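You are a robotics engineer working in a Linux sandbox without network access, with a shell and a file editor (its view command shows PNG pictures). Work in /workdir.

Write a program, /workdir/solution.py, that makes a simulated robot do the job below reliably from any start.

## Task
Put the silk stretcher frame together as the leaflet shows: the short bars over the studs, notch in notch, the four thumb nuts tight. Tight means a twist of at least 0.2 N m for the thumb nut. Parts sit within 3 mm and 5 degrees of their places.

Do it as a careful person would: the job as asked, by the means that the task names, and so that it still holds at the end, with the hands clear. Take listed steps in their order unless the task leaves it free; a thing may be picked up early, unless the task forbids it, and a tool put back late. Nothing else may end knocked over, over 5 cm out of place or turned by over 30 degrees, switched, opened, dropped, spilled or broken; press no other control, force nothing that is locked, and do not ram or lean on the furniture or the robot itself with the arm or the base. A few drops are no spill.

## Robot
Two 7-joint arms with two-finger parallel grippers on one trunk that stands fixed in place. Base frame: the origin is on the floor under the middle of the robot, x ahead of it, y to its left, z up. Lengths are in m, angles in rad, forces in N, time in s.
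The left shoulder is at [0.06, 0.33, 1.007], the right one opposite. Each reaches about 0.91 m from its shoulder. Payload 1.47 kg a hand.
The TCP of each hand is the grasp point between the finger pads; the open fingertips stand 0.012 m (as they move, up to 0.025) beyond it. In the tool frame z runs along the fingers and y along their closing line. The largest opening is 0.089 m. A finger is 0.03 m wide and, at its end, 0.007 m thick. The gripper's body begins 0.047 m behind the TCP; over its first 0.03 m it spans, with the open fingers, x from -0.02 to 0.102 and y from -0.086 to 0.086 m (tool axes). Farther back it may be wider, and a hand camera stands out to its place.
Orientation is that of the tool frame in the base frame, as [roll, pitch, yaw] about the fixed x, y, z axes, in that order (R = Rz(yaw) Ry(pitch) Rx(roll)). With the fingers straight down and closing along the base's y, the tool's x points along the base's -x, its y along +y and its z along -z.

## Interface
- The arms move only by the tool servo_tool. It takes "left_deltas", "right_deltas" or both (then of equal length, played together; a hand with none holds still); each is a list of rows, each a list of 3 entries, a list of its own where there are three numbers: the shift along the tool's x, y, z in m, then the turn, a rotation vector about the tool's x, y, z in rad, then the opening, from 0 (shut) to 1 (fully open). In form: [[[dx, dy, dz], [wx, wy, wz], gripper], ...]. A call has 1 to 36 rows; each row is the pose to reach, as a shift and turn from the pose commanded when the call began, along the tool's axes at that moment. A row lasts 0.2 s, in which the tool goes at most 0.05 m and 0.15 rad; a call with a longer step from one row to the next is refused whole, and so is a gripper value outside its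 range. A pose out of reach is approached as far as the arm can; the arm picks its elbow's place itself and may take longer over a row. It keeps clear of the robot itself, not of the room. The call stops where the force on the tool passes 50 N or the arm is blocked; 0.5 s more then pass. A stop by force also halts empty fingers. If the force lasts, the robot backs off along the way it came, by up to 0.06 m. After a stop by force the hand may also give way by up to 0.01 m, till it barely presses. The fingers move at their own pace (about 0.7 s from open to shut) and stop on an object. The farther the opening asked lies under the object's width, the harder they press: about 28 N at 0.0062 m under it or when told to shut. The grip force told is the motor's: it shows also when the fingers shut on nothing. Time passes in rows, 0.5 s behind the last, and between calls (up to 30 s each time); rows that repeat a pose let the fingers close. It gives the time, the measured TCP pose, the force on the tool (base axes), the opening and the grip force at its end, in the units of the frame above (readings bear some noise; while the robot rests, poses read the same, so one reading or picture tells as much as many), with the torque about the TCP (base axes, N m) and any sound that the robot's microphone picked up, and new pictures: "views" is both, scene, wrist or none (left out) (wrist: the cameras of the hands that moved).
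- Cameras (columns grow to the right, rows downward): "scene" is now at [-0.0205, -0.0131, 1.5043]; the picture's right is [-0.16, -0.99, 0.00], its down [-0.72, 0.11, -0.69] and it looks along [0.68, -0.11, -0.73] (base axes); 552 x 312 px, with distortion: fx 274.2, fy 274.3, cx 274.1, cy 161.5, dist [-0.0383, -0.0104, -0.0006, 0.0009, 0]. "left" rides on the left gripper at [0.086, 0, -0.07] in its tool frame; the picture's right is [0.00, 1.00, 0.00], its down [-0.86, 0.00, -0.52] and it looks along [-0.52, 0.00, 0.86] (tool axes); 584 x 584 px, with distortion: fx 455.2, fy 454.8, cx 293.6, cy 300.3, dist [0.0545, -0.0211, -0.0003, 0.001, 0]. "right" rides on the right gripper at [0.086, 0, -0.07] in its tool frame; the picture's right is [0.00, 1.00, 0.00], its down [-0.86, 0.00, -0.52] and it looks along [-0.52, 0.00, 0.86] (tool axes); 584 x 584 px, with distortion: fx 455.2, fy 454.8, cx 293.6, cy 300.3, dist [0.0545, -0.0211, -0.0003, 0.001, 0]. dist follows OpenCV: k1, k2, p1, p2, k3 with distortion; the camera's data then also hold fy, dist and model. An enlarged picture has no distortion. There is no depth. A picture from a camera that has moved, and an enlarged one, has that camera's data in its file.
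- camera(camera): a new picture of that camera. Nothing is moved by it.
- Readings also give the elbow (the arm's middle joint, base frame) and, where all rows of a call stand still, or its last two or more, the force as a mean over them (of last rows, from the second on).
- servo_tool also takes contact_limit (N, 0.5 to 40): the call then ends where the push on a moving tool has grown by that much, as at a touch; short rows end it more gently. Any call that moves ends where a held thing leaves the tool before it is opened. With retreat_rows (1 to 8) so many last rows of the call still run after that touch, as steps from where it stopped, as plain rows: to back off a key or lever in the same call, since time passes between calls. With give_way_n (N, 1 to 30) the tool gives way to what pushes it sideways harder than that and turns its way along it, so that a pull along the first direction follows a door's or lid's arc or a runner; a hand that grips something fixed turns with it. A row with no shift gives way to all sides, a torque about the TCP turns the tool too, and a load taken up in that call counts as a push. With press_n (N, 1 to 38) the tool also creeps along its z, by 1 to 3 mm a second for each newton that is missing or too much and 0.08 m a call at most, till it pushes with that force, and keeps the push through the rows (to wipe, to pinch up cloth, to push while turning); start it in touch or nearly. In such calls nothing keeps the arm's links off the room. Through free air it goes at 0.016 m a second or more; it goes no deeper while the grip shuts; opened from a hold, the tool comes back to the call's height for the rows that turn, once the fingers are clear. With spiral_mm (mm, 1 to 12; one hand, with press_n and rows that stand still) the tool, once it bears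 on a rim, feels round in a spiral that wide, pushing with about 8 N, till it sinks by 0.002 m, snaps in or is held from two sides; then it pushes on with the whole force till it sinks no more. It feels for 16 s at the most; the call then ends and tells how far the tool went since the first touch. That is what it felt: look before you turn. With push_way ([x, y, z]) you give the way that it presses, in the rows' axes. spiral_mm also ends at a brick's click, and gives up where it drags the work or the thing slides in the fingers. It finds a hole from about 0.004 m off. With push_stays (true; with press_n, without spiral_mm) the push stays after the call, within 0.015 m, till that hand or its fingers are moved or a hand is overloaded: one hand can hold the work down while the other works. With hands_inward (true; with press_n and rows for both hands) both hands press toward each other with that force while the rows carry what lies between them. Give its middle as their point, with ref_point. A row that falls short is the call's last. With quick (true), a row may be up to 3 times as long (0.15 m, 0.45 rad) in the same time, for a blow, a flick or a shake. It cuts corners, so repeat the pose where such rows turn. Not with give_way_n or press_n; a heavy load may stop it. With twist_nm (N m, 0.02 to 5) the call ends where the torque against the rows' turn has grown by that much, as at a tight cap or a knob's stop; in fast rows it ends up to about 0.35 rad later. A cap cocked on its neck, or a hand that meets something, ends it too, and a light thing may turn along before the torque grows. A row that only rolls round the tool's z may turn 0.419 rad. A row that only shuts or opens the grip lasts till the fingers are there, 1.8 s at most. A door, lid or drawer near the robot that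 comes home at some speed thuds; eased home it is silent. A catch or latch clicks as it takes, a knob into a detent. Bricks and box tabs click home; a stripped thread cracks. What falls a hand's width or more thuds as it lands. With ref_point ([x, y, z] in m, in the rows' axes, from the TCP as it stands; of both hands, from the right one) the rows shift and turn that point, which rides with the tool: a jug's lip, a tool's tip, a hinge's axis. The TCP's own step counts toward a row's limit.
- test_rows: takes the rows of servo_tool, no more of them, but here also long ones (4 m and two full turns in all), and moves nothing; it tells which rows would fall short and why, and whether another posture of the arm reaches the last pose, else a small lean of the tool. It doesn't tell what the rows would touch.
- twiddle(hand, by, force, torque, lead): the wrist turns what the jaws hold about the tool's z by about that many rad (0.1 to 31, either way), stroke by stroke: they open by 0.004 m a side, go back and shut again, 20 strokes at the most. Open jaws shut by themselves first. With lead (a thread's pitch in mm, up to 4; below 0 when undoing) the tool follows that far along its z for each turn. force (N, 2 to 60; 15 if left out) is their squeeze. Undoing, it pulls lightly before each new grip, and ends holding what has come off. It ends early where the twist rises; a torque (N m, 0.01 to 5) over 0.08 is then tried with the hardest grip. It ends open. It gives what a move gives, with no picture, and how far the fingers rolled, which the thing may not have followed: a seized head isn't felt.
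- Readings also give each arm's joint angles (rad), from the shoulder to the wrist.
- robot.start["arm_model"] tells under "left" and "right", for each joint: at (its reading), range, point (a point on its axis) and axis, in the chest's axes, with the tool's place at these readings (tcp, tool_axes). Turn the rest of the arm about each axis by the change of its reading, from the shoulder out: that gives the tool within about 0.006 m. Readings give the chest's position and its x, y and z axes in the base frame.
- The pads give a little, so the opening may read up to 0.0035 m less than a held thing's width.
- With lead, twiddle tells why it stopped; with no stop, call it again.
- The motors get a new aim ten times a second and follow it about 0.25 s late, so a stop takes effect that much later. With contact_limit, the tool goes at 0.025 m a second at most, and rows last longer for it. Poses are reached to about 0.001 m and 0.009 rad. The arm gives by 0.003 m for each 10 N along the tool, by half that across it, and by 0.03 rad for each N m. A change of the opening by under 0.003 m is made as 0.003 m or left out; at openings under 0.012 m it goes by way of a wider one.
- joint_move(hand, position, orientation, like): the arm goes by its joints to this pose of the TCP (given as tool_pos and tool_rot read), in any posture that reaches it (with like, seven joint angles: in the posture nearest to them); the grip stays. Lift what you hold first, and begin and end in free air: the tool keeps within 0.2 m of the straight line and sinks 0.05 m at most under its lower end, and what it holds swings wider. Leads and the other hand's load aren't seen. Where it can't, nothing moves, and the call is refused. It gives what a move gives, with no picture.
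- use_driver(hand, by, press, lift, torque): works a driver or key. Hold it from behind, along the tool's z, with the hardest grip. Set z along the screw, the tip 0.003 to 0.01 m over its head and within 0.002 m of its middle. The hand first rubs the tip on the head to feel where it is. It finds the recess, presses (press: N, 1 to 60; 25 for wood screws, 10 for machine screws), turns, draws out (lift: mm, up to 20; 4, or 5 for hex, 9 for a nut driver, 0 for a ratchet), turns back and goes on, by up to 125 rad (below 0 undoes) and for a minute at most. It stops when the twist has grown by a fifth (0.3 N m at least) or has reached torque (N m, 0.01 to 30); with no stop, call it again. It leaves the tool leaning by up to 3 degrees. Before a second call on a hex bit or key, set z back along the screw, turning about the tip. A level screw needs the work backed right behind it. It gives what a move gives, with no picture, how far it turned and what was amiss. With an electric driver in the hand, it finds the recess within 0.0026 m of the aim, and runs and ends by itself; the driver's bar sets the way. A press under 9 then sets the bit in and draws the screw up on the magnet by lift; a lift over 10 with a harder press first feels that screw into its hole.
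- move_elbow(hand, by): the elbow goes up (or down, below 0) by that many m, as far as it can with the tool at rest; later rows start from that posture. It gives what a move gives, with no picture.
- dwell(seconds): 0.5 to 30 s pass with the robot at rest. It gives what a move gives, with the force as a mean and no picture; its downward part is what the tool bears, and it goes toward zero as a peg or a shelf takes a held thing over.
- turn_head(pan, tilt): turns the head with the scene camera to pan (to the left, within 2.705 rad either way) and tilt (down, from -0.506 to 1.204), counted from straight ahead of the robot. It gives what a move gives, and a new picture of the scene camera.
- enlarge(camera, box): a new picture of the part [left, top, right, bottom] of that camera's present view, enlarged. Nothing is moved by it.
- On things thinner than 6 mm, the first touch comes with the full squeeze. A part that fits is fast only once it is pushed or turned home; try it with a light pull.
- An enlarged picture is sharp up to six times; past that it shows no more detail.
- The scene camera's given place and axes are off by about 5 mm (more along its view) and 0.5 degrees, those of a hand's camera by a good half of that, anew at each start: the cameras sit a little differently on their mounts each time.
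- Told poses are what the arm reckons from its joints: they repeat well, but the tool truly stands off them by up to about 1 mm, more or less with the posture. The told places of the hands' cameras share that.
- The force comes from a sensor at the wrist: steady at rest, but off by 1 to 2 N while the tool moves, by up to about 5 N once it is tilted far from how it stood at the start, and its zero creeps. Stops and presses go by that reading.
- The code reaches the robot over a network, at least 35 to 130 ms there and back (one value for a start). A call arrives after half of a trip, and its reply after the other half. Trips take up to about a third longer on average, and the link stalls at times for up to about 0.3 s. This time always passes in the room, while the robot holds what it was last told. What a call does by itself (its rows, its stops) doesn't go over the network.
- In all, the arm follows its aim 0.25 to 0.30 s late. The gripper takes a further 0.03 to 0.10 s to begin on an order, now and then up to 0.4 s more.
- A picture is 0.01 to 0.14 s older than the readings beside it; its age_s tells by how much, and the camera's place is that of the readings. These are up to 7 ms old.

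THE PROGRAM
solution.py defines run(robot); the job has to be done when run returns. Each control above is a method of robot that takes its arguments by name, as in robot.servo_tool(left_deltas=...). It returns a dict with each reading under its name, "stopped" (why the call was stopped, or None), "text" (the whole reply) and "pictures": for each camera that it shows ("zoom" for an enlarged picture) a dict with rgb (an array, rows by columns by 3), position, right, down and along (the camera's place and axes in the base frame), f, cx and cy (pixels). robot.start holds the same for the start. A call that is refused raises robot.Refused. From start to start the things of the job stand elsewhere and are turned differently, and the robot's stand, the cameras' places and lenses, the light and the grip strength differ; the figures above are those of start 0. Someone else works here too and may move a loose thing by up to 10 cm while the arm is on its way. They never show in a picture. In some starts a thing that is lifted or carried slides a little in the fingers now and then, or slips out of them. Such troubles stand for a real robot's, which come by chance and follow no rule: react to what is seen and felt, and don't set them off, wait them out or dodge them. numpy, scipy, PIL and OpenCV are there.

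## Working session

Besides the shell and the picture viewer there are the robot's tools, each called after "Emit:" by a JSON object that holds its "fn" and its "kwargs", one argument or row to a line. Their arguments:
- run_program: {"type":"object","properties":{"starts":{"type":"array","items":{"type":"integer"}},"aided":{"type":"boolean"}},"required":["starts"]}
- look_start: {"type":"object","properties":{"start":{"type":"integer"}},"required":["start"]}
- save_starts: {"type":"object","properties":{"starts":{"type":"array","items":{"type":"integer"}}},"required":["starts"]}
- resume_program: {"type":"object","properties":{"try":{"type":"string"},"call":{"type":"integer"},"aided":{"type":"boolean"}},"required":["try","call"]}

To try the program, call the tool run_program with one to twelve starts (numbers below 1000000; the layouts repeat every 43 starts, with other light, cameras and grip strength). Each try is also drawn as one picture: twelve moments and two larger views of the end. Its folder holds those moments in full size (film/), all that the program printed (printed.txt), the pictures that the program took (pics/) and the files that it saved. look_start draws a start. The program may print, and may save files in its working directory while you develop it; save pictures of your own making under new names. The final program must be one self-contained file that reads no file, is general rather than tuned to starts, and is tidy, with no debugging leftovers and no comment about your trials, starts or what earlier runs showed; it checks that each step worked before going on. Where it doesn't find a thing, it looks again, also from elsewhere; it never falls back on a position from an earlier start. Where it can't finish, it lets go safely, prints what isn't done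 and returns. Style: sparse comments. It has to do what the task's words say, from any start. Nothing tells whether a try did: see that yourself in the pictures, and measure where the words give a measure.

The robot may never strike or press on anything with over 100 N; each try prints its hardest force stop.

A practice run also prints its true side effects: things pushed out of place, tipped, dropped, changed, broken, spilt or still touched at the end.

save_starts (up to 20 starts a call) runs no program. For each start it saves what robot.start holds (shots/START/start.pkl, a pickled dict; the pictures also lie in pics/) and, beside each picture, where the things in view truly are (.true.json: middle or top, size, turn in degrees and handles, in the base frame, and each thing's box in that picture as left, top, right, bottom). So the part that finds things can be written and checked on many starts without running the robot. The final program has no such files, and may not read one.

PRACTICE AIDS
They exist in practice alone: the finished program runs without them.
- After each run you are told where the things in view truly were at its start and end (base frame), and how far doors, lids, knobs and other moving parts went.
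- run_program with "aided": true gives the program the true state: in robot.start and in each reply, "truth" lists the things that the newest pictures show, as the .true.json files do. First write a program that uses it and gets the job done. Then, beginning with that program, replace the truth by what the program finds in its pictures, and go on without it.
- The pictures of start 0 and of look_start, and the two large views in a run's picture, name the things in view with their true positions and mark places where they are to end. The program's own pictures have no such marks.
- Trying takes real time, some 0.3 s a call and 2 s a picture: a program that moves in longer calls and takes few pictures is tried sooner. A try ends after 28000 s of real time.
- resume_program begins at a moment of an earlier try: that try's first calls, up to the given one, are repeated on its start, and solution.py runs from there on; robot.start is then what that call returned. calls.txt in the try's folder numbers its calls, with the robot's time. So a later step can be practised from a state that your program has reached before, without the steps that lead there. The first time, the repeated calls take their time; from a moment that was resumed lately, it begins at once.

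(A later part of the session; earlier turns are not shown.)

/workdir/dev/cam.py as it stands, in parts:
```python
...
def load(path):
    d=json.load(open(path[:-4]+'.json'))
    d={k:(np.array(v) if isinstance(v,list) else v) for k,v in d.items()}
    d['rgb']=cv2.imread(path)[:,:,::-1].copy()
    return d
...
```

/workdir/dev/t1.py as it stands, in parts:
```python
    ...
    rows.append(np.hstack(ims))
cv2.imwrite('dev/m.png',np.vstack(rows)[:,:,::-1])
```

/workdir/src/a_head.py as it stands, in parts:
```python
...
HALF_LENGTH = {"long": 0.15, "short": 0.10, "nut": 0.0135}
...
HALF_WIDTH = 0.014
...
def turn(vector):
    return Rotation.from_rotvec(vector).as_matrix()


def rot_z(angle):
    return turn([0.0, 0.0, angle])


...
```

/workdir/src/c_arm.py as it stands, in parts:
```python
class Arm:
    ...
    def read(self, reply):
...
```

Emit:
{"fn": "run_program", "kwargs": {
  "starts": [0,2,10,20,28,31,33,34],
  "aided": true
}}

```text
start 0: the program ran to its end; ended at 31 s after 12 calls; force stops 0; side effects: none; picture: runs/008_start0/film.png
truly, at the start (base frame, m): long frame bar middle [0.602, -0.151, 0.914], turned 89.0 degrees; long frame bar middle [0.54, -0.13, 0.914], turned -85.0 degrees; short frame bar middle [0.45, 0.046, 0.909], turned 99.0 degrees; short frame bar middle [0.573, -0.389, 0.909], turned -11.0 degrees; thumb nut middle [0.474, -0.163, 0.907], turned -163.0 degrees; thumb nut middle [0.577, -0.462, 0.907], turned -180.0 degrees; thumb nut middle [0.414, -0.169, 0.907], turned 41.0 degrees; thumb nut middle [0.458, -0.314, 0.907], turned -18.0 degrees
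truly, at the end (base frame, m): long frame bar middle [0.602, -0.151, 0.914], turned 89.0 degrees; long frame bar middle [0.54, -0.13, 0.914], turned -85.0 degrees; short frame bar middle [0.45, 0.046, 0.909], turned 99.0 degrees; short frame bar middle [0.573, -0.389, 0.909], turned -11.0 degrees; thumb nut middle [0.474, -0.163, 0.907], turned -163.0 degrees; thumb nut middle [0.577, -0.462, 0.907], turned -180.0 degrees; thumb nut middle [0.414, -0.169, 0.907], turned 41.0 degrees; thumb nut middle [0.458, -0.314, 0.907], turned -18.0 degrees; frame leaflet middle [0.799, -0.25, 1.02], turned -90.0 degrees
left survey [0.442 0.3   1.15 ] err [-0.6  0.7 -0.3] yaw 0.45 lean 0.0 [ 0.354 -0.293 -0.222  1.808 -0.065  1.621 -2.553] model -2.61 spare 0.153 None 2.2
right survey [ 0.442 -0.3    1.15 ] err [ 0.6 -0.5 -0.1] yaw 5.83 lean -0.0 [ 1.086 -0.433 -0.745  1.796 -0.288  1.665 -2.33 ] model -2.61 spare 0.153 None 4.1
right survey [ 0.442 -0.12   1.15 ] err [-1.7  0.7 -0.5] yaw 6.28 lean 0.0 [ 1.304 -0.147 -0.716  1.632 -0.098  1.623 -2.553] model -2.64 spare 0.119 None 6.0
right None [ 0.32 -0.45  1.15] err [0.2 0.  0.8] yaw 5.08 lean 0.0 [ 0.71  -0.845 -0.593  2.007 -0.449  1.857 -1.784] model -2.37 spare 0.205 None 8.9
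left survey [0.442 0.1   1.15 ] err [ 0.1 -1.   0.5] yaw 0.0 lean -0.0 [ 0.552 -0.072 -0.005  1.593 -0.002  1.616 -2.594] model -2.6 spare 0.112 None 10.9
left None [0.32 0.45 1.15] err [ 0.   1.  -0.3] yaw 1.19 lean 0.0 [ 0.119 -0.646 -0.333  2.037 -0.199  1.721 -2.129] model -2.38 spare 0.206 None 13.9
right cal [ 0.522 -0.2    1.02 ] err [-0.3  0.4 -2. ] yaw 5.69 lean -0.0 [ 1.222  0.012 -0.949  1.885  0.007  1.251 -2.278] model -2.27 spare 0.17 None 16.6
right cal [ 0.522 -0.2    1.02 ] err [ 0.3 -0.8  0.5] yaw 4.71 lean 0.0 [ 1.18   0.01  -0.913  1.88   0.014  1.257 -1.306] model -1.29 spare 0.169 None 19.1
right cal [ 0.522 -0.2    1.02 ] err [-0.1  0.6  0.3] yaw 3.15 lean 0.0 [ 1.119  0.005 -0.845  1.883  0.003  1.251  0.267] model 0.27 spare 0.169 None 22.5
right cal [ 0.522 -0.2    1.02 ] err [-0.1  0.1  0. ] yaw 1.57 lean -0.0 [ 1.056  0.016 -0.789  1.873  0.016  1.264  1.838] model 1.85 spare 0.169 None 26.0
right cal [ 0.522 -0.2    1.02 ] err [0.1 0.3 0. ] yaw 3.14 lean 0.51 [ 1.19  -0.436 -0.787  2.342 -0.745  0.752  0.84 ] model 0.27 spare 0.293 None 29.4
right cal [ 0.472 -0.2    0.98 ] err [-0.9 -0.5 -0.2] yaw 3.14 lean 0.0 [ 1.415 -0.274 -1.023  2.143 -0.257  1.155  0.52 ] model 0.31 spare 0.232 None 31.1

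start 2: the program ran to its end; ended at 30 s after 12 calls; force stops 0; side effects: none; picture: runs/008_start2/film.png
truly, at the start (base frame, m): long frame bar middle [0.537, -0.117, 0.914], turned -83.0 degrees; long frame bar middle [0.45, -0.162, 0.914], turned -93.0 degrees; short frame bar middle [0.459, 0.075, 0.909], turned 6.0 degrees; short frame bar middle [0.335, -0.187, 0.909], turned -93.0 degrees; thumb nut middle [0.348, 0.236, 0.907], turned 67.0 degrees; thumb nut middle [0.575, -0.369, 0.907], turned -174.0 degrees; thumb nut middle [0.339, 0.139, 0.907], turned -6.0 degrees; thumb nut middle [0.39, -0.174, 0.907], turned -81.0 degrees; frame leaflet middle [0.699, -0.2, 1.02], turned -90.0 degrees
truly, at the end (base frame, m): long frame bar middle [0.537, -0.117, 0.914], turned -83.0 degrees; long frame bar middle [0.45, -0.162, 0.914], turned -93.0 degrees; short frame bar middle [0.459, 0.075, 0.909], turned 6.0 degrees; short frame bar middle [0.335, -0.187, 0.909], turned -93.0 degrees; thumb nut middle [0.348, 0.236, 0.907], turned 67.0 degrees; thumb nut middle [0.575, -0.369, 0.907], turned -174.0 degrees; thumb nut middle [0.339, 0.139, 0.907], turned -6.0 degrees; thumb nut middle [0.39, -0.174, 0.907], turned -81.0 degrees; frame leaflet middle [0.699, -0.2, 1.02], turned -90.0 degrees
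left survey [0.377 0.3   1.15 ] err [-0.3  0.6  0. ] yaw 0.45 lean 0.0 [ 0.862 -0.593 -0.494  1.963 -0.267  1.712 -2.29 ] model -2.6 spare 0.19 None 1.6
right survey [ 0.377 -0.3    1.15 ] err [-0.1  0.  -0.5] yaw 5.83 lean 0.0 [ 0.407 -0.508 -0.213  1.976 -0.098  1.663 -2.48 ] model -2.59 spare 0.19 None 3.7
right survey [ 0.377 -0.12   1.15 ] err [-0.1 -0.1 -0.5] yaw 6.29 lean 0.0 [ 0.613 -0.288 -0.021  1.812 -0.009  1.623 -2.555] model -2.56 spare 0.154 None 5.5
right None [ 0.32 -0.45  1.15] err [-2.3  0.  -0.8] yaw 5.08 lean -0.0 [ 0.136 -0.665 -0.342  2.051 -0.208  1.717 -2.105] model -2.37 spare 0.208 None 8.4
left survey [0.377 0.1   1.15 ] err [ 1.2 -0.9 -0.6] yaw 0.01 lean 0.0 [ 1.075 -0.267 -0.363  1.772 -0.098  1.625 -2.417] model -2.51 spare 0.147 None 10.4
left None [0.32 0.45 1.15] err [-0.2  0.8 -1.3] yaw 1.2 lean 0.0 [ 0.564 -0.789 -0.546  2.028 -0.386  1.803 -1.876] model -2.37 spare 0.207 None 13.2
right cal [ 0.457 -0.2    1.02 ] err [-0.   0.5 -0.3] yaw 5.68 lean -0.0 [ 0.461 -0.204 -0.131  2.103 -0.03   1.239 -2.197] model -2.22 spare 0.22 None 15.8
right cal [ 0.457 -0.2    1.02 ] err [ 0.1  0.1 -0.2] yaw 4.71 lean -0.0 [ 0.37  -0.201 -0.049  2.101 -0.012  1.241 -1.243] model -1.25 spare 0.22 None 18.2
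right cal [ 0.457 -0.2    1.02 ] err [ 0.2 -0.2  0.1] yaw 3.15 lean -0.0 [ 0.227 -0.201  0.08   2.101  0.019  1.243  0.295] model 0.31 spare 0.219 None 21.7
right cal [ 0.457 -0.2    1.02 ] err [ 0.2 -0.3  0.2] yaw 1.57 lean -0.0 [ 0.08  -0.209  0.215  2.105  0.049  1.239  1.843] model 1.89 spare 0.22 None 25.1
right cal [ 0.457 -0.2    1.02 ] err [ 0.1  0.  -0.2] yaw 3.14 lean 0.5 [ 0.316 -0.529  0.061  2.555 -0.248  0.66   0.541] model 0.32 spare 0.34 None 28.5
right cal [ 0.407 -0.2    0.98 ] err [-0.3  0.4  0.7] yaw 3.15 lean -0.0 [ 0.4   -0.342 -0.037  2.346 -0.012  1.14   0.367] model 0.35 spare 0.281 None 30.2

start 10: the program ran to its end; ended at 30 s after 12 calls; force stops 0; side effects: none; picture: runs/008_start10/film.png
truly, at the start (base frame, m): long frame bar middle [0.522, -0.13, 0.914], turned -94.0 degrees; long frame bar middle [0.411, -0.148, 0.914], turned -88.0 degrees; short frame bar middle [0.448, 0.076, 0.909], turned -8.0 degrees; short frame bar middle [0.436, -0.345, 0.909], turned 8.0 degrees; thumb nut middle [0.455, 0.139, 0.907], turned 101.0 degrees; thumb nut middle [0.462, -0.038, 0.907], turned -75.0 degrees; thumb nut middle [0.342, 0.175, 0.907], turned 131.0 degrees; thumb nut middle [0.632, -0.41, 0.907], turned 180.0 degrees; frame leaflet middle [0.699, -0.2, 1.02], turned -90.0 degrees
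truly, at the end (base frame, m): long frame bar middle [0.522, -0.13, 0.914], turned -94.0 degrees; long frame bar middle [0.411, -0.148, 0.914], turned -88.0 degrees; short frame bar middle [0.448, 0.076, 0.909], turned -8.0 degrees; short frame bar middle [0.436, -0.345, 0.909], turned 8.0 degrees; thumb nut middle [0.455, 0.139, 0.907], turned 101.0 degrees; thumb nut middle [0.462, -0.038, 0.907], turned -75.0 degrees; thumb nut middle [0.342, 0.175, 0.907], turned 131.0 degrees; frame leaflet middle [0.699, -0.2, 1.02], turned -90.0 degrees
left survey [0.362 0.3   1.15 ] err [ 0.4  0.2 -0.6] yaw 0.45 lean 0.0 [ 0.85  -0.642 -0.461  2.    -0.271  1.723 -2.26 ] model -2.59 spare 0.198 None 1.6
right survey [ 0.362 -0.3    1.15 ] err [ 0.1 -0.4 -0.2] yaw 5.83 lean 0.0 [ 0.874 -0.649 -0.475  1.998 -0.281  1.728 -2.253] model -2.6 spare 0.198 None 3.4
right survey [ 0.362 -0.12   1.15 ] err [-0.   0.9  0.1] yaw 6.28 lean -0.0 [ 1.091 -0.358 -0.367  1.843 -0.129  1.639 -2.402] model -2.53 spare 0.161 None 5.4
right None [ 0.32 -0.45  1.15] err [ 0.  -0.8 -1.1] yaw 5.08 lean 0.0 [ 0.585 -0.796 -0.555  2.025 -0.393  1.81  -1.864] model -2.37 spare 0.206 None 8.2
left survey [0.362 0.1   1.15 ] err [-0.5 -0.5  0.3] yaw -0.01 lean 0.0 [ 1.073 -0.311 -0.33   1.808 -0.101  1.634 -2.395] model -2.5 spare 0.154 None 10.2
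left None [0.32 0.45 1.15] err [-2.1  0.6 -1.3] yaw 1.2 lean 0.0 [ 0.564 -0.791 -0.543  2.028 -0.386  1.808 -1.873] model -2.38 spare 0.208 None 13.0
right cal [ 0.442 -0.2    1.02 ] err [-0.5  0.8 -1.3] yaw 5.69 lean 0.01 [ 0.969 -0.298 -0.569  2.147 -0.164  1.257 -2.072] model -2.22 spare 0.231 None 15.4
right cal [ 0.442 -0.2    1.02 ] err [ 0.1 -0.7  0.3] yaw 4.71 lean -0.0 [ 0.846 -0.284 -0.463  2.149 -0.134  1.251 -1.127] model -1.25 spare 0.231 None 17.9
right cal [ 0.442 -0.2    1.02 ] err [-0.  -0.3 -0.1] yaw 3.14 lean -0.0 [ 0.616 -0.258 -0.258  2.149 -0.07   1.246  0.393] model 0.33 spare 0.231 None 21.3
right cal [ 0.442 -0.2    1.02 ] err [-0.5  0.6 -0.3] yaw 1.57 lean 0.0 [ 0.466 -0.253 -0.122  2.15  -0.031  1.243  1.93 ] model 1.9 spare 0.231 None 24.7
right cal [ 0.442 -0.2    1.02 ] err [-0.1 -0.4 -0.1] yaw 3.14 lean 0.51 [ 0.651 -0.599 -0.225  2.58  -0.501  0.737  0.737] model 0.32 spare 0.352 None 28.1
right cal [ 0.392 -0.2    0.98 ] err [0.2 0.1 0.6] yaw 3.14 lean 0.0 [ 0.803 -0.426 -0.379  2.386 -0.168  1.157  0.518] model 0.37 spare 0.292 None 29.8

start 20: the program ran to its end; ended at 30 s after 12 calls; force stops 0; side effects: none; picture: runs/008_start20/film.png
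truly, at the start (base frame, m): long frame bar middle [0.506, -0.039, 0.914], turned -92.0 degrees; long frame bar middle [0.445, -0.063, 0.914], turned -92.0 degrees; short frame bar middle [0.381, 0.247, 0.909], turned -94.0 degrees; short frame bar middle [0.441, -0.266, 0.909], turned 8.0 degrees; thumb nut middle [0.444, 0.134, 0.907], turned 76.0 degrees; thumb nut middle [0.523, -0.361, 0.907], turned -165.0 degrees; thumb nut middle [0.349, -0.017, 0.907], turned 40.0 degrees; thumb nut middle [0.375, -0.193, 0.907], turned -160.0 degrees; frame leaflet middle [0.699, -0.15, 1.02], turned -90.0 degrees
truly, at the end (base frame, m): long frame bar middle [0.506, -0.039, 0.914], turned -92.0 degrees; long frame bar middle [0.445, -0.063, 0.914], turned -92.0 degrees; short frame bar middle [0.381, 0.247, 0.909], turned -94.0 degrees; short frame bar middle [0.441, -0.266, 0.909], turned 8.0 degrees; thumb nut middle [0.444, 0.134, 0.907], turned 76.0 degrees; thumb nut middle [0.523, -0.361, 0.907], turned -165.0 degrees; thumb nut middle [0.349, -0.017, 0.907], turned 40.0 degrees; thumb nut middle [0.375, -0.193, 0.907], turned -160.0 degrees; frame leaflet middle [0.699, -0.15, 1.02], turned -90.0 degrees
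left survey [0.346 0.3   1.15 ] err [-0.6 -0.4 -0.1] yaw 0.45 lean -0.0 [ 1.154 -0.803 -0.562  2.018 -0.408  1.822 -2.061] model -2.59 spare 0.206 None 1.7
right survey [ 0.346 -0.3    1.15 ] err [-0.4 -0.1 -0.1] yaw 5.84 lean -0.0 [ 0.422 -0.611 -0.194  2.044 -0.113  1.696 -2.447] model -2.59 spare 0.206 None 3.8
right survey [ 0.346 -0.12   1.15 ] err [0.9 0.5 0. ] yaw 6.28 lean 0.0 [ 0.635 -0.37  -0.002  1.881 -0.002  1.632 -2.501] model -2.5 spare 0.169 None 5.6
right None [ 0.32 -0.45  1.15] err [ 0.7 -0.8 -0.4] yaw 5.08 lean 0.0 [ 0.155 -0.654 -0.354  2.039 -0.213  1.721 -2.105] model -2.38 spare 0.206 None 8.5
left survey [0.346 0.1   1.15 ] err [ 0.3 -0.4  0.7] yaw 0.01 lean 0.01 [ 1.468 -0.419 -0.583  1.838 -0.223  1.663 -2.231] model -2.46 spare 0.161 None 10.4
left None [0.32 0.45 1.15] err [ 1.   1.1 -1.6] yaw 1.2 lean 0.0 [ 0.846 -0.925 -0.628  2.005 -0.517  1.902 -1.698] model -2.38 spare 0.206 None 13.3
right cal [ 0.426 -0.2    1.02 ] err [-0.6  0.8 -0.8] yaw 5.68 lean 0.0 [ 0.482 -0.304 -0.122  2.197 -0.038  1.248 -2.164] model -2.2 spare 0.243 None 15.8
right cal [ 0.426 -0.2    1.02 ] err [-0.1 -0.8  0. ] yaw 4.71 lean 0.0 [ 0.354 -0.3   -0.014  2.194 -0.002  1.251 -1.23 ] model -1.23 spare 0.243 None 18.2
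right cal [ 0.426 -0.2    1.02 ] err [-0.1 -0.2 -0.2] yaw 3.14 lean 0.0 [ 0.148 -0.307  0.169  2.199  0.054  1.246  0.291] model 0.34 spare 0.243 None 21.7
right cal [ 0.426 -0.2    1.02 ] err [0.3 0.1 0.1] yaw 1.57 lean -0.0 [-0.066 -0.325  0.358  2.196  0.119  1.251  1.806] model 1.91 spare 0.243 None 25.2
right cal [ 0.426 -0.2    1.02 ] err [-0.5  0.2  0.1] yaw 3.14 lean 0.5 [ 0.265 -0.649  0.145  2.63  -0.159  0.703  0.499] model 0.34 spare 0.36 None 28.7
right cal [ 0.376 -0.2    0.98 ] err [1.  0.3 0.3] yaw 3.14 lean -0.0 [ 0.337 -0.443  0.047  2.429  0.023  1.155  0.37 ] model 0.39 spare 0.303 None 30.3

start 28: the program ran to its end; ended at 32 s after 12 calls; force stops 0; side effects: none; picture: runs/008_start28/film.png
truly, at the start (base frame, m): long frame bar middle [0.695, -0.183, 0.914], turned -95.0 degrees; long frame bar middle [0.616, -0.179, 0.914], turned -84.0 degrees; short frame bar middle [0.612, 0.154, 0.909], turned 18.0 degrees; short frame bar middle [0.59, -0.401, 0.909], turned 21.0 degrees; thumb nut middle [0.535, -0.158, 0.907], turned -83.0 degrees; thumb nut middle [0.567, -0.496, 0.907], turned -53.0 degrees; thumb nut middle [0.543, -0.067, 0.907], turned -58.0 degrees; thumb nut middle [0.553, -0.217, 0.907], turned -144.0 degrees
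truly, at the end (base frame, m): long frame bar middle [0.695, -0.183, 0.914], turned -95.0 degrees; long frame bar middle [0.616, -0.179, 0.914], turned -84.0 degrees; short frame bar middle [0.612, 0.154, 0.909], turned 18.0 degrees; short frame bar middle [0.59, -0.401, 0.909], turned 21.0 degrees; thumb nut middle [0.535, -0.158, 0.907], turned -83.0 degrees; thumb nut middle [0.543, -0.067, 0.907], turned -58.0 degrees; thumb nut middle [0.553, -0.217, 0.907], turned -144.0 degrees; frame leaflet middle [0.849, -0.25, 1.02], turned -90.0 degrees
left survey [0.535 0.3   1.15 ] err [-0.7  0.5 -0.2] yaw 0.45 lean 0.0 [ 0.653  0.042 -0.613  1.473  0.026  1.635 -2.649] model -2.63 spare 0.091 None 2.0
right survey [ 0.535 -0.3    1.15 ] err [0.2 0.  0. ] yaw 5.84 lean -0.0 [ 1.035  0.063 -1.016  1.473  0.051  1.632 -2.67 ] model -2.63 spare 0.091 None 4.1
right survey [ 0.535 -0.12   1.15 ] err [0.  0.5 0.5] yaw 6.28 lean 0.0 [ 1.1    0.293 -0.88   1.248  0.225  1.702 -2.869] model -2.72 spare 0.058 None 5.9
right None [ 0.32 -0.45  1.15] err [-1.2  0.  -1.1] yaw 5.08 lean 0.01 [ 0.716 -0.855 -0.599  2.014 -0.449  1.859 -1.778] model -2.37 spare 0.206 None 8.7
left survey [0.535 0.1   1.15 ] err [ 0.6 -0.8 -0.1] yaw 0.0 lean 0.0 [ 0.759  0.265 -0.396  1.197  0.099  1.703 -2.752] model -2.69 spare 0.051 None 10.8
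left None [0.32 0.45 1.15] err [ 0.   0.2 -1.6] yaw 1.2 lean 0.0 [ 0.443 -0.744 -0.496  2.037 -0.333  1.77  -1.95 ] model -2.38 spare 0.207 None 14.0
right cal [ 0.615 -0.2    1.02 ] err [ 0.7 -0.2 -1.6] yaw 5.68 lean -0.0 [ 0.962  0.489 -0.972  1.461  0.4    1.401 -2.564] model -2.31 spare 0.092 None 17.2
right cal [ 0.615 -0.2    1.02 ] err [-0.1 -0.9 -0.1] yaw 4.71 lean -0.0 [ 1.058  0.576 -1.152  1.45   0.522  1.45  -1.663] model -1.34 spare 0.091 None 19.6
right cal [ 0.615 -0.2    1.02 ] err [0.  1.  0.4] yaw 3.14 lean 0.0 [ 1.138  0.754 -1.396  1.428  0.742  1.557 -0.209] model 0.23 spare 0.09 None 23.1
right cal [ 0.615 -0.2    1.02 ] err [ 0.  -0.3 -0.1] yaw 1.57 lean -0.0 [ 1.145  0.944 -1.602  1.405  0.956  1.696  1.262] model 1.8 spare 0.091 None 26.5
right cal [ 0.615 -0.2    1.02 ] err [-0.1  0.1  0.4] yaw 3.14 lean 0.5 [ 1.696  0.773 -1.719  2.012  0.962  0.88  -0.37 ] model 0.23 spare 0.215 None 30.0
right cal [ 0.565 -0.2    0.98 ] err [ 0.4 -0.3 -0.2] yaw 3.14 lean -0.0 [ 1.408  0.709 -1.52   1.754  0.723  1.403 -0.241] model 0.25 spare 0.151 None 31.6

start 31: the program ran to its end; ended at 31 s after 12 calls; force stops 0; side effects: none; picture: runs/008_start31/film.png
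truly, at the start (base frame, m): long frame bar middle [0.639, -0.083, 0.914], turned -90.0 degrees; long frame bar middle [0.578, -0.021, 0.914], turned -92.0 degrees; short frame bar middle [0.508, -0.091, 0.909], turned -81.0 degrees; short frame bar middle [0.54, -0.283, 0.909], turned 9.0 degrees; thumb nut middle [0.474, 0.137, 0.907], turned -111.0 degrees; thumb nut middle [0.509, -0.361, 0.907], turned -37.0 degrees; thumb nut middle [0.622, 0.163, 0.907], turned 119.0 degrees; thumb nut middle [0.653, -0.347, 0.907], turned -14.0 degrees
truly, at the end (base frame, m): long frame bar middle [0.639, -0.083, 0.914], turned -90.0 degrees; long frame bar middle [0.578, -0.021, 0.914], turned -92.0 degrees; short frame bar middle [0.517, -0.034, 0.909], turned -81.0 degrees; short frame bar middle [0.54, -0.283, 0.909], turned 9.0 degrees; thumb nut middle [0.474, 0.137, 0.907], turned -111.0 degrees; thumb nut middle [0.509, -0.361, 0.907], turned -37.0 degrees; thumb nut middle [0.622, 0.163, 0.907], turned 119.0 degrees; frame leaflet middle [0.799, -0.15, 1.02], turned -90.0 degrees
left survey [0.479 0.3   1.15 ] err [0.1 0.6 0.3] yaw 0.45 lean 0.0 [ 0.848 -0.213 -0.667  1.686 -0.129  1.621 -2.508] model -2.62 spare 0.129 None 1.9
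right survey [ 0.479 -0.3    1.15 ] err [-0.  -0.5 -0.2] yaw 5.83 lean -0.0 [ 0.948 -0.232 -0.742  1.688 -0.157  1.625 -2.48 ] model -2.62 spare 0.129 None 3.9
right survey [ 0.479 -0.12   1.15 ] err [-0.6  1.5 -0.3] yaw 6.28 lean 0.0 [ 1.066  0.012 -0.604  1.503  0.005  1.63  -2.677] model -2.67 spare 0.096 None 6.0
right None [ 0.32 -0.45  1.15] err [ 0.9 -1.5 -0.1] yaw 5.09 lean 0.0 [ 0.613 -0.798 -0.565  2.014 -0.408  1.822 -1.854] model -2.38 spare 0.205 None 8.8
left survey [0.479 0.1   1.15 ] err [-0.4 -0.8 -1.1] yaw -0.0 lean 0.01 [ 0.974  0.058 -0.49   1.456  0.023  1.644 -2.656] model -2.64 spare 0.089 None 10.9
left None [0.32 0.45 1.15] err [-0.4  0.4 -2.1] yaw 1.21 lean 0.0 [ 0.543 -0.784 -0.536  2.033 -0.377  1.794 -1.881] model -2.37 spare 0.208 None 13.8
right cal [ 0.559 -0.2    1.02 ] err [0.2 0.7 0.5] yaw 5.68 lean 0.01 [ 0.963  0.178 -0.775  1.726  0.133  1.293 -2.384] model -2.29 spare 0.137 None 16.6
right cal [ 0.559 -0.2    1.02 ] err [-0.3  0.1  0.4] yaw 4.71 lean 0.0 [ 1.068  0.185 -0.887  1.74   0.148  1.283 -1.421] model -1.31 spare 0.138 None 19.1
right cal [ 0.559 -0.2    1.02 ] err [0.6 0.3 0.1] yaw 3.14 lean -0.0 [ 1.255  0.274 -1.133  1.721  0.257  1.314  0.07 ] model 0.26 spare 0.137 None 22.6
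right cal [ 0.559 -0.2    1.02 ] err [-0.7 -0.7 -0.3] yaw 1.57 lean -0.0 [ 1.438  0.478 -1.445  1.723  0.485  1.374  1.475] model 1.82 spare 0.139 None 26.0
right cal [ 0.559 -0.2    1.02 ] err [ 0.  -0.6 -0.2] yaw 3.14 lean 0.5 [ 2.391  0.339 -2.157  2.264  0.267  0.593  0.093] model 0.25 spare 0.262 None 29.5
right cal [ 0.509 -0.2    0.98 ] err [-0.1  1.   0.8] yaw 3.14 lean 0.0 [ 2.299  0.031 -2.025  2.018  0.028  1.14   0.262] model 0.28 spare 0.199 None 31.1

start 33: the program ran to its end; ended at 40 s after 14 calls; force stops 0; side effects: none; picture: runs/008_start33/film.png
truly, at the start (base frame, m): long frame bar middle [0.67, -0.197, 0.914], turned -88.0 degrees; long frame bar middle [0.607, -0.181, 0.914], turned 88.0 degrees; short frame bar middle [0.544, 0.162, 0.909], turned -91.0 degrees; short frame bar middle [0.506, -0.276, 0.909], turned -121.0 degrees; thumb nut middle [0.545, -0.007, 0.907], turned 86.0 degrees; thumb nut middle [0.566, -0.409, 0.907], turned 0.0 degrees; thumb nut middle [0.549, -0.133, 0.907], turned 157.0 degrees; thumb nut middle [0.692, -0.433, 0.907], turned -152.0 degrees
truly, at the end (base frame, m): long frame bar middle [0.67, -0.197, 0.914], turned -88.0 degrees; long frame bar middle [0.607, -0.181, 0.914], turned 88.0 degrees; short frame bar middle [0.544, 0.162, 0.909], turned -91.0 degrees; short frame bar middle [0.506, -0.276, 0.909], turned -121.0 degrees; thumb nut middle [0.545, -0.007, 0.907], turned 86.0 degrees; thumb nut middle [0.566, -0.409, 0.907], turned 0.0 degrees; thumb nut middle [0.549, -0.133, 0.907], turned 157.0 degrees; thumb nut middle [0.692, -0.433, 0.907], turned -152.0 degrees; frame leaflet middle [0.849, -0.25, 1.02], turned -90.0 degrees
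left survey [0.51 0.3  1.15] err [-0.2  1.3  0.1] yaw 0.45 lean 0.0 [ 0.417 -0.054 -0.339  1.571 -0.019  1.627 -2.609] model -2.62 spare 0.108 None 2.2
right survey [ 0.51 -0.3   1.15] err [ 0.6 -0.3 -0.2] yaw 5.83 lean 0.0 [ 0.56  -0.056 -0.475  1.569 -0.023  1.625 -2.604] model -2.62 spare 0.107 None 13.2
right survey [ 0.51 -0.12  1.15] err [-0.1  0.8  0.4] yaw 6.28 lean 0.0 [ 0.693  0.117 -0.284  1.377  0.037  1.651 -2.726] model -2.7 spare 0.075 None 15.0
right None [ 0.32 -0.45  1.15] err [-0.2 -1.4 -0.3] yaw 5.08 lean -0.0 [ 0.356 -0.71  -0.456  2.033 -0.298  1.754 -1.997] model -2.38 spare 0.206 None 17.9
left survey [0.51 0.1  1.15] err [-1.  -1.5 -0.2] yaw -0.01 lean -0.0 [ 0.585  0.145 -0.122  1.339  0.017  1.656 -2.684] model -2.67 spare 0.07 None 19.9
left None [0.32 0.45 1.15] err [-0.9  0.2 -0.5] yaw 1.2 lean 0.0 [ 0.213 -0.67  -0.382  2.039 -0.237  1.735 -2.068] model -2.37 spare 0.207 None 22.8
right cal [ 0.59 -0.2   1.02] err [-0.5  1.8 -0.6] yaw 5.69 lean 0.0 [ 0.616  0.255 -0.431  1.595  0.112  1.316 -2.379] model -2.3 spare 0.112 None 25.6
right cal [ 0.59 -0.2   1.02] err [-0.4 -0.1  1. ] yaw 4.71 lean 0.0 [ 0.735  0.267 -0.574  1.599  0.148  1.318 -1.433] model -1.33 spare 0.112 None 28.0
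right cal [ 0.59 -0.2   1.02] err [0.6 0.3 0. ] yaw 3.14 lean -0.0 [ 0.88   0.312 -0.757  1.583  0.215  1.339  0.101] model 0.25 spare 0.111 None 31.5
right cal [ 0.59 -0.2   1.02] err [-0.4 -0.4 -0.1] yaw 1.57 lean -0.0 [ 1.058  0.368 -0.991  1.597  0.316  1.344  1.599] model 1.81 spare 0.113 None 34.9
right cal [ 0.59 -0.2   1.02] err [0.3 0.1 0. ] yaw 3.14 lean 0.5 [ 1.265 -0.138 -0.962  2.147 -0.426  0.632  0.571] model 0.24 spare 0.235 None 38.4
right cal [ 0.54 -0.2   0.98] err [-0.3  0.1  0. ] yaw 3.15 lean 0.0 [ 1.239  0.148 -1.026  1.908  0.136  1.157  0.157] model 0.26 spare 0.175 None 40.0

start 34: the program ran to its end; ended at 31 s after 12 calls; force stops 0; side effects: none; picture: runs/008_start34/film.png
truly, at the start (base frame, m): long frame bar middle [0.467, -0.217, 0.914], turned -86.0 degrees; long frame bar middle [0.569, -0.137, 0.914], turned -90.0 degrees; short frame bar middle [0.631, -0.089, 0.909], turned -93.0 degrees; short frame bar middle [0.547, -0.461, 0.909], turned -5.0 degrees; thumb nut middle [0.52, 0.073, 0.907], turned -110.0 degrees; thumb nut middle [0.765, -0.53, 0.907], turned 58.0 degrees; thumb nut middle [0.618, 0.136, 0.907], turned -74.0 degrees; thumb nut middle [0.646, -0.328, 0.907], turned -128.0 degrees
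truly, at the end (base frame, m): long frame bar middle [0.467, -0.217, 0.914], turned -86.0 degrees; long frame bar middle [0.569, -0.137, 0.914], turned -90.0 degrees; short frame bar middle [0.631, -0.089, 0.909], turned -93.0 degrees; short frame bar middle [0.547, -0.461, 0.909], turned -5.0 degrees; thumb nut middle [0.52, 0.073, 0.907], turned -110.0 degrees; thumb nut middle [0.618, 0.136, 0.907], turned -74.0 degrees; frame leaflet middle [0.799, -0.3, 1.02], turned -90.0 degrees
left survey [0.409 0.3   1.15 ] err [-0.5  0.9  0.5] yaw 0.45 lean 0.01 [ 0.515 -0.415 -0.316  1.894 -0.12   1.648 -2.478] model -2.61 spare 0.171 None 2.0
right survey [ 0.409 -0.3    1.15 ] err [ 0.7 -0.1  0.1] yaw 5.83 lean 0.0 [ 0.922 -0.497 -0.581  1.885 -0.267  1.681 -2.323] model -2.61 spare 0.171 None 3.9
right survey [ 0.409 -0.12   1.15 ] err [-0.9  0.8 -0.3] yaw 6.28 lean -0.0 [ 1.114 -0.239 -0.475  1.737 -0.11   1.614 -2.498] model -2.6 spare 0.138 None 5.8
right None [ 0.32 -0.45  1.15] err [-0.1 -1.   0.6] yaw 5.08 lean 0.0 [ 0.606 -0.794 -0.56   2.012 -0.403  1.826 -1.854] model -2.38 spare 0.205 None 8.7
left survey [0.409 0.1   1.15 ] err [ 0.7 -1.3 -1.6] yaw 0.01 lean -0.01 [ 0.712 -0.168 -0.11   1.7   -0.024  1.606 -2.532] model -2.55 spare 0.132 None 10.7
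left None [0.32 0.45 1.15] err [1.2 1.2 0.8] yaw 1.2 lean 0.0 [ 0.248 -0.67  -0.405  2.028 -0.246  1.74  -2.061] model -2.38 spare 0.204 None 13.7
right cal [ 0.489 -0.2    1.02 ] err [1.1 0.9 0.4] yaw 5.68 lean -0.01 [ 1.012 -0.131 -0.675  2.    -0.093  1.239 -2.171] model -2.25 spare 0.195 None 16.4
right cal [ 0.489 -0.2    1.02 ] err [-0.2 -0.5  0. ] yaw 4.71 lean -0.0 [ 0.913 -0.122 -0.588  1.998 -0.073  1.246 -1.216] model -1.28 spare 0.195 None 18.8
right cal [ 0.489 -0.2    1.02 ] err [ 0.3 -0.3  0. ] yaw 3.14 lean 0.0 [ 0.878 -0.117 -0.553  1.997 -0.066  1.246  0.353] model 0.3 spare 0.195 None 22.2
right cal [ 0.489 -0.2    1.02 ] err [-0.5  0.3  0.1] yaw 1.57 lean -0.0 [ 0.737 -0.113 -0.421  2.002 -0.047  1.241  1.902] model 1.86 spare 0.195 None 25.7
right cal [ 0.489 -0.2    1.02 ] err [-0.2 -0.4 -0.1] yaw 3.14 lean 0.49 [ 0.906 -0.469 -0.506  2.44  -0.621  0.737  0.782] model 0.29 spare 0.315 None 29.1
right cal [ 0.439 -0.2    0.98 ] err [0.2 0.  0. ] yaw 3.15 lean 0.0 [ 1.04  -0.305 -0.648  2.251 -0.201  1.141  0.494] model 0.33 spare 0.257 None 30.8
```

```bash
cd /workdir && cat > src/b_vision.py <<'EOF'

class Part:
    def __init__(self, kind, pos, yaw=0.0, pitch=0.0):
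        self.kind, self.pos, self.yaw, self.pitch = kind, np.array(pos, float), float(yaw), float(pitch)

    def copy(self):
        return Part(self.kind, self.pos, self.yaw, self.pitch)

    def axes(self):
        return turn([0.0, 0.0, self.yaw]) @ turn([0.0, self.pitch, 0.0])

    def point(self, along, across=0.0, up=0.0):
        return self.pos + self.axes() @ [along, across, up]

    def distance(self, points):
        """Signed distance of points from the footprint, seen from above."""
        local = (np.asarray(points)[..., :2] - self.pos[:2]) @ rot_z(self.yaw)[:2, :2]
        if self.kind == "nut":
            return np.linalg.norm(local, axis=-1) - HALF_LENGTH["nut"]
        over = np.abs(local) - [HALF_LENGTH[self.kind], HALF_WIDTH]
        return np.linalg.norm(np.maximum(over, 0), axis=-1) + np.minimum(over.max(-1), 0)

    def rim(self):
        """Points round the footprint."""
        if self.kind == "nut":
            angle = np.arange(12) * np.pi / 6
            local = HALF_LENGTH["nut"] * np.c_[np.cos(angle), np.sin(angle)]
        else:
            half = HALF_LENGTH[self.kind]
            local = np.array(list(itertools.product(np.arange(-half, half + 1e-6, 0.01), (-HALF_WIDTH, 0, HALF_WIDTH))))
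        return self.pos[:2] + local @ rot_z(self.yaw)[:2, :2].T


class View:
    """A picture with its camera. `mount` corrects the told place (3) and axes (3) of the camera."""
    LIGHT, BRASS, WARM = 0, 1, 2

    def __init__(self, picture, mount):
        self.told_eye = np.array(picture["position"], float)
        self.told_axes = Rotation.from_matrix(np.column_stack([picture[k] for k in ("right", "down", "along")])).as_matrix()
        self.focal = np.array([picture["f"], picture.get("fy", picture["f"])])
        self.centre = np.array([picture["cx"], picture["cy"]])
        self.dist = np.array(picture.get("dist", np.zeros(5)), float)
        self.mount = mount
        rgb = cv2.GaussianBlur(np.asarray(picture["rgb"], np.float32), (0, 0), 0.7)
        red, green, blue = np.moveaxis(rgb, -1, 0)
        brown = (red > 1.08 * green) & (green > 1.05 * blue) & (green > 50) & (green < 1.75 * blue)
        if brown.mean() > 0.02:
            rgb *= BOARD_COLOUR / np.median(rgb[brown & (green <= np.percentile(green[brown], 80))], axis=0)
        red, green, blue = np.moveaxis(rgb, -1, 0)
        self.rgb = rgb
        self.layers = [(red + green) / 2, 1.5 * (green - blue), 600 * (red - blue) / (red + green + blue + 30)]
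        black = cv2.morphologyEx(((rgb.max(-1) < 95) & (red - blue < 16)).astype(np.uint8), cv2.MORPH_OPEN, np.ones((5, 5)))
        labels, _ = ndimage.label(black)
        low = np.unique(labels[-int(0.3 * len(labels)):, [0, 1, -2, -1]].tolist() + [[0] * 4])
        fingers = np.isin(labels, np.setdiff1d(np.union1d(low, labels[-1]), [0]))
        self.clear = 1 - cv2.dilate(fingers.astype(np.float32), np.ones((11, 11)))

    def camera(self):
        return self.told_eye + self.told_axes @ self.mount[:3], self.told_axes @ turn(self.mount[3:])

    def project(self, points):
        eye, axes = self.camera()
        local = (points - eye) @ axes
        depth = np.maximum(local[..., 2], 1e-3)
        x, y = local[..., 0] / depth, local[..., 1] / depth
        k1, k2, p1, p2, k3 = self.dist
        r2 = np.minimum(x * x + y * y, 2.0)
        gain = 1 + r2 * (k1 + r2 * (k2 + r2 * k3))
        bent = np.stack([x * gain + 2 * p1 * x * y + p2 * (r2 + 2 * x * x), y * gain + p1 * (r2 + 2 * y * y) + 2 * p2 * x * y], -1)
        return bent * self.focal + self.centre


def sample(image, pixels):
    """Bilinear samples at an array of (column, row); zero outside the image."""
    flat = np.clip(pixels, -10, 1e4).astype(np.float32).reshape(-1, pixels.shape[-2], 2)
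    return cv2.remap(image, flat, None, cv2.INTER_LINEAR).reshape(pixels.shape[:-1] + image.shape[2:])

EOF
sed -i 's/^# Robot$/BOARD_COLOUR = np.array([160.0, 125.0, 95.0], np.float32)\n\n# Robot/' src/a_head.py
cat > dev/t2.py <<'EOF'
import sys,pickle
exec(open('src/a_head.py').read()+open('src/b_vision.py').read())
np.set_printoptions(precision=0,suppress=True,linewidth=200)
rows=[]
for s in (0,2,10,20,28,31,33,34):
    log=pickle.load(open(f'runs/008_start{s}/log.pkl','rb'))
    for tag,h,pic,truth,_,_ in log[2:4]+log[6:7]:
        v=View(pic,np.zeros(6))
        out=[]
        for t in truth:
            c=np.array(t['centre'])
            if 'leaf' in t['name']: continue
            c[2]=0.915 if 'nut' in t['name'] else 0.918
            if 'nut' in t['name']: c[1]+=0.008
            uv=v.project(c[None])
            if sample(v.clear,uv)[0]>0.9: out.append((t['name'][0],sample(v.rgb,uv)[0]))
        print(s,h[0],' '.join(k+str(c).replace('.','') for k,c in out))
    if s in (2,20,28,31):
        v=View(log[2][2],np.zeros(6))
        rows.append(np.hstack([np.clip(v.rgb*(0.4+0.6*v.clear[...,None]),0,255)]+[np.clip(l,0,255)[...,None].repeat(3,2) for l in v.layers]))
cv2.imwrite('dev/m.png',cv2.resize(np.vstack(rows),None,fx=0.6,fy=0.6,interpolation=cv2.INTER_AREA)[:,:,::-1])
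EOF
python3 dev/t2.py
```

```text
0 r l[213 166 118] l[215 168 119] s[228 186 138] t[170 127  42] t[173 129  42] t[167 125  42]
0 l s[224 185 138]
0 r l[194 148  99] l[202 156 110] t[219 165  57] t[240 213 108] t[240 230 194]
2 r l[225 179 130] l[223 177 128] s[246 199 148] s[208 164 116] t[268 222 101] t[190 142  45]
2 l l[214 172 125] s[248 202 151] t[168 122  37] t[168 122  37]
2 r l[206 160 108] l[219 173 121] s[209 169 129] t[266 209  79]
10 r l[210 165 119] l[210 164 116] s[228 185 137] t[201 150  52]
10 l l[240 191 141] s[237 194 144] t[205 152  52] t[252 194  74] t[149 107  33]
10 r l[209 161 110] l[208 162 115]
20 r l[219 174 127] l[215 169 120] s[203 157 109] t[186 162  80] t[150 109  35] t[181 135  45]
20 l l[212 165 115] l[211 164 116] s[222 179 134] t[187 140  48] t[182 135  44]
20 r s[218 171 125] t[238 218 158]
28 r l[231 183 128] l[224 177 123] t[169 126  40] t[156 115  36] t[179 134  43]
28 l s[226 182 137] t[169 127  41]
28 r l[190 146 101] l[207 161 115] t[180 134  48] t[200 152  64] t[251 234 185]
31 r l[200 155 110] l[202 157 110] s[219 185 138] s[202 154 107] t[219 211 125]
31 l l[192 149 106] l[204 158 112] s[213 172 127] t[158 117  38] t[222 202  99]
31 r s[237 193 147] s[230 182 136]
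33 r l[216 169 115] l[217 172 120] s[214 166 113] t[155 114  37] t[170 126  40]
33 l s[225 182 135] t[166 124  40]
33 r l[203 158 107] l[201 156 107] s[217 176 138] t[212 158  52]
34 r l[224 177 127] l[228 180 132] s[241 199 154] t[183 135  44]
34 l l[218 173 124] t[241 187  67] t[243 221 203]
34 r l[214 168 120] l[208 160 110][ WARN:0@2.393] global loadsave.cpp:1063 imwrite_ Unsupported depth image for selected encoder is fallbacked to CV_8U.
```

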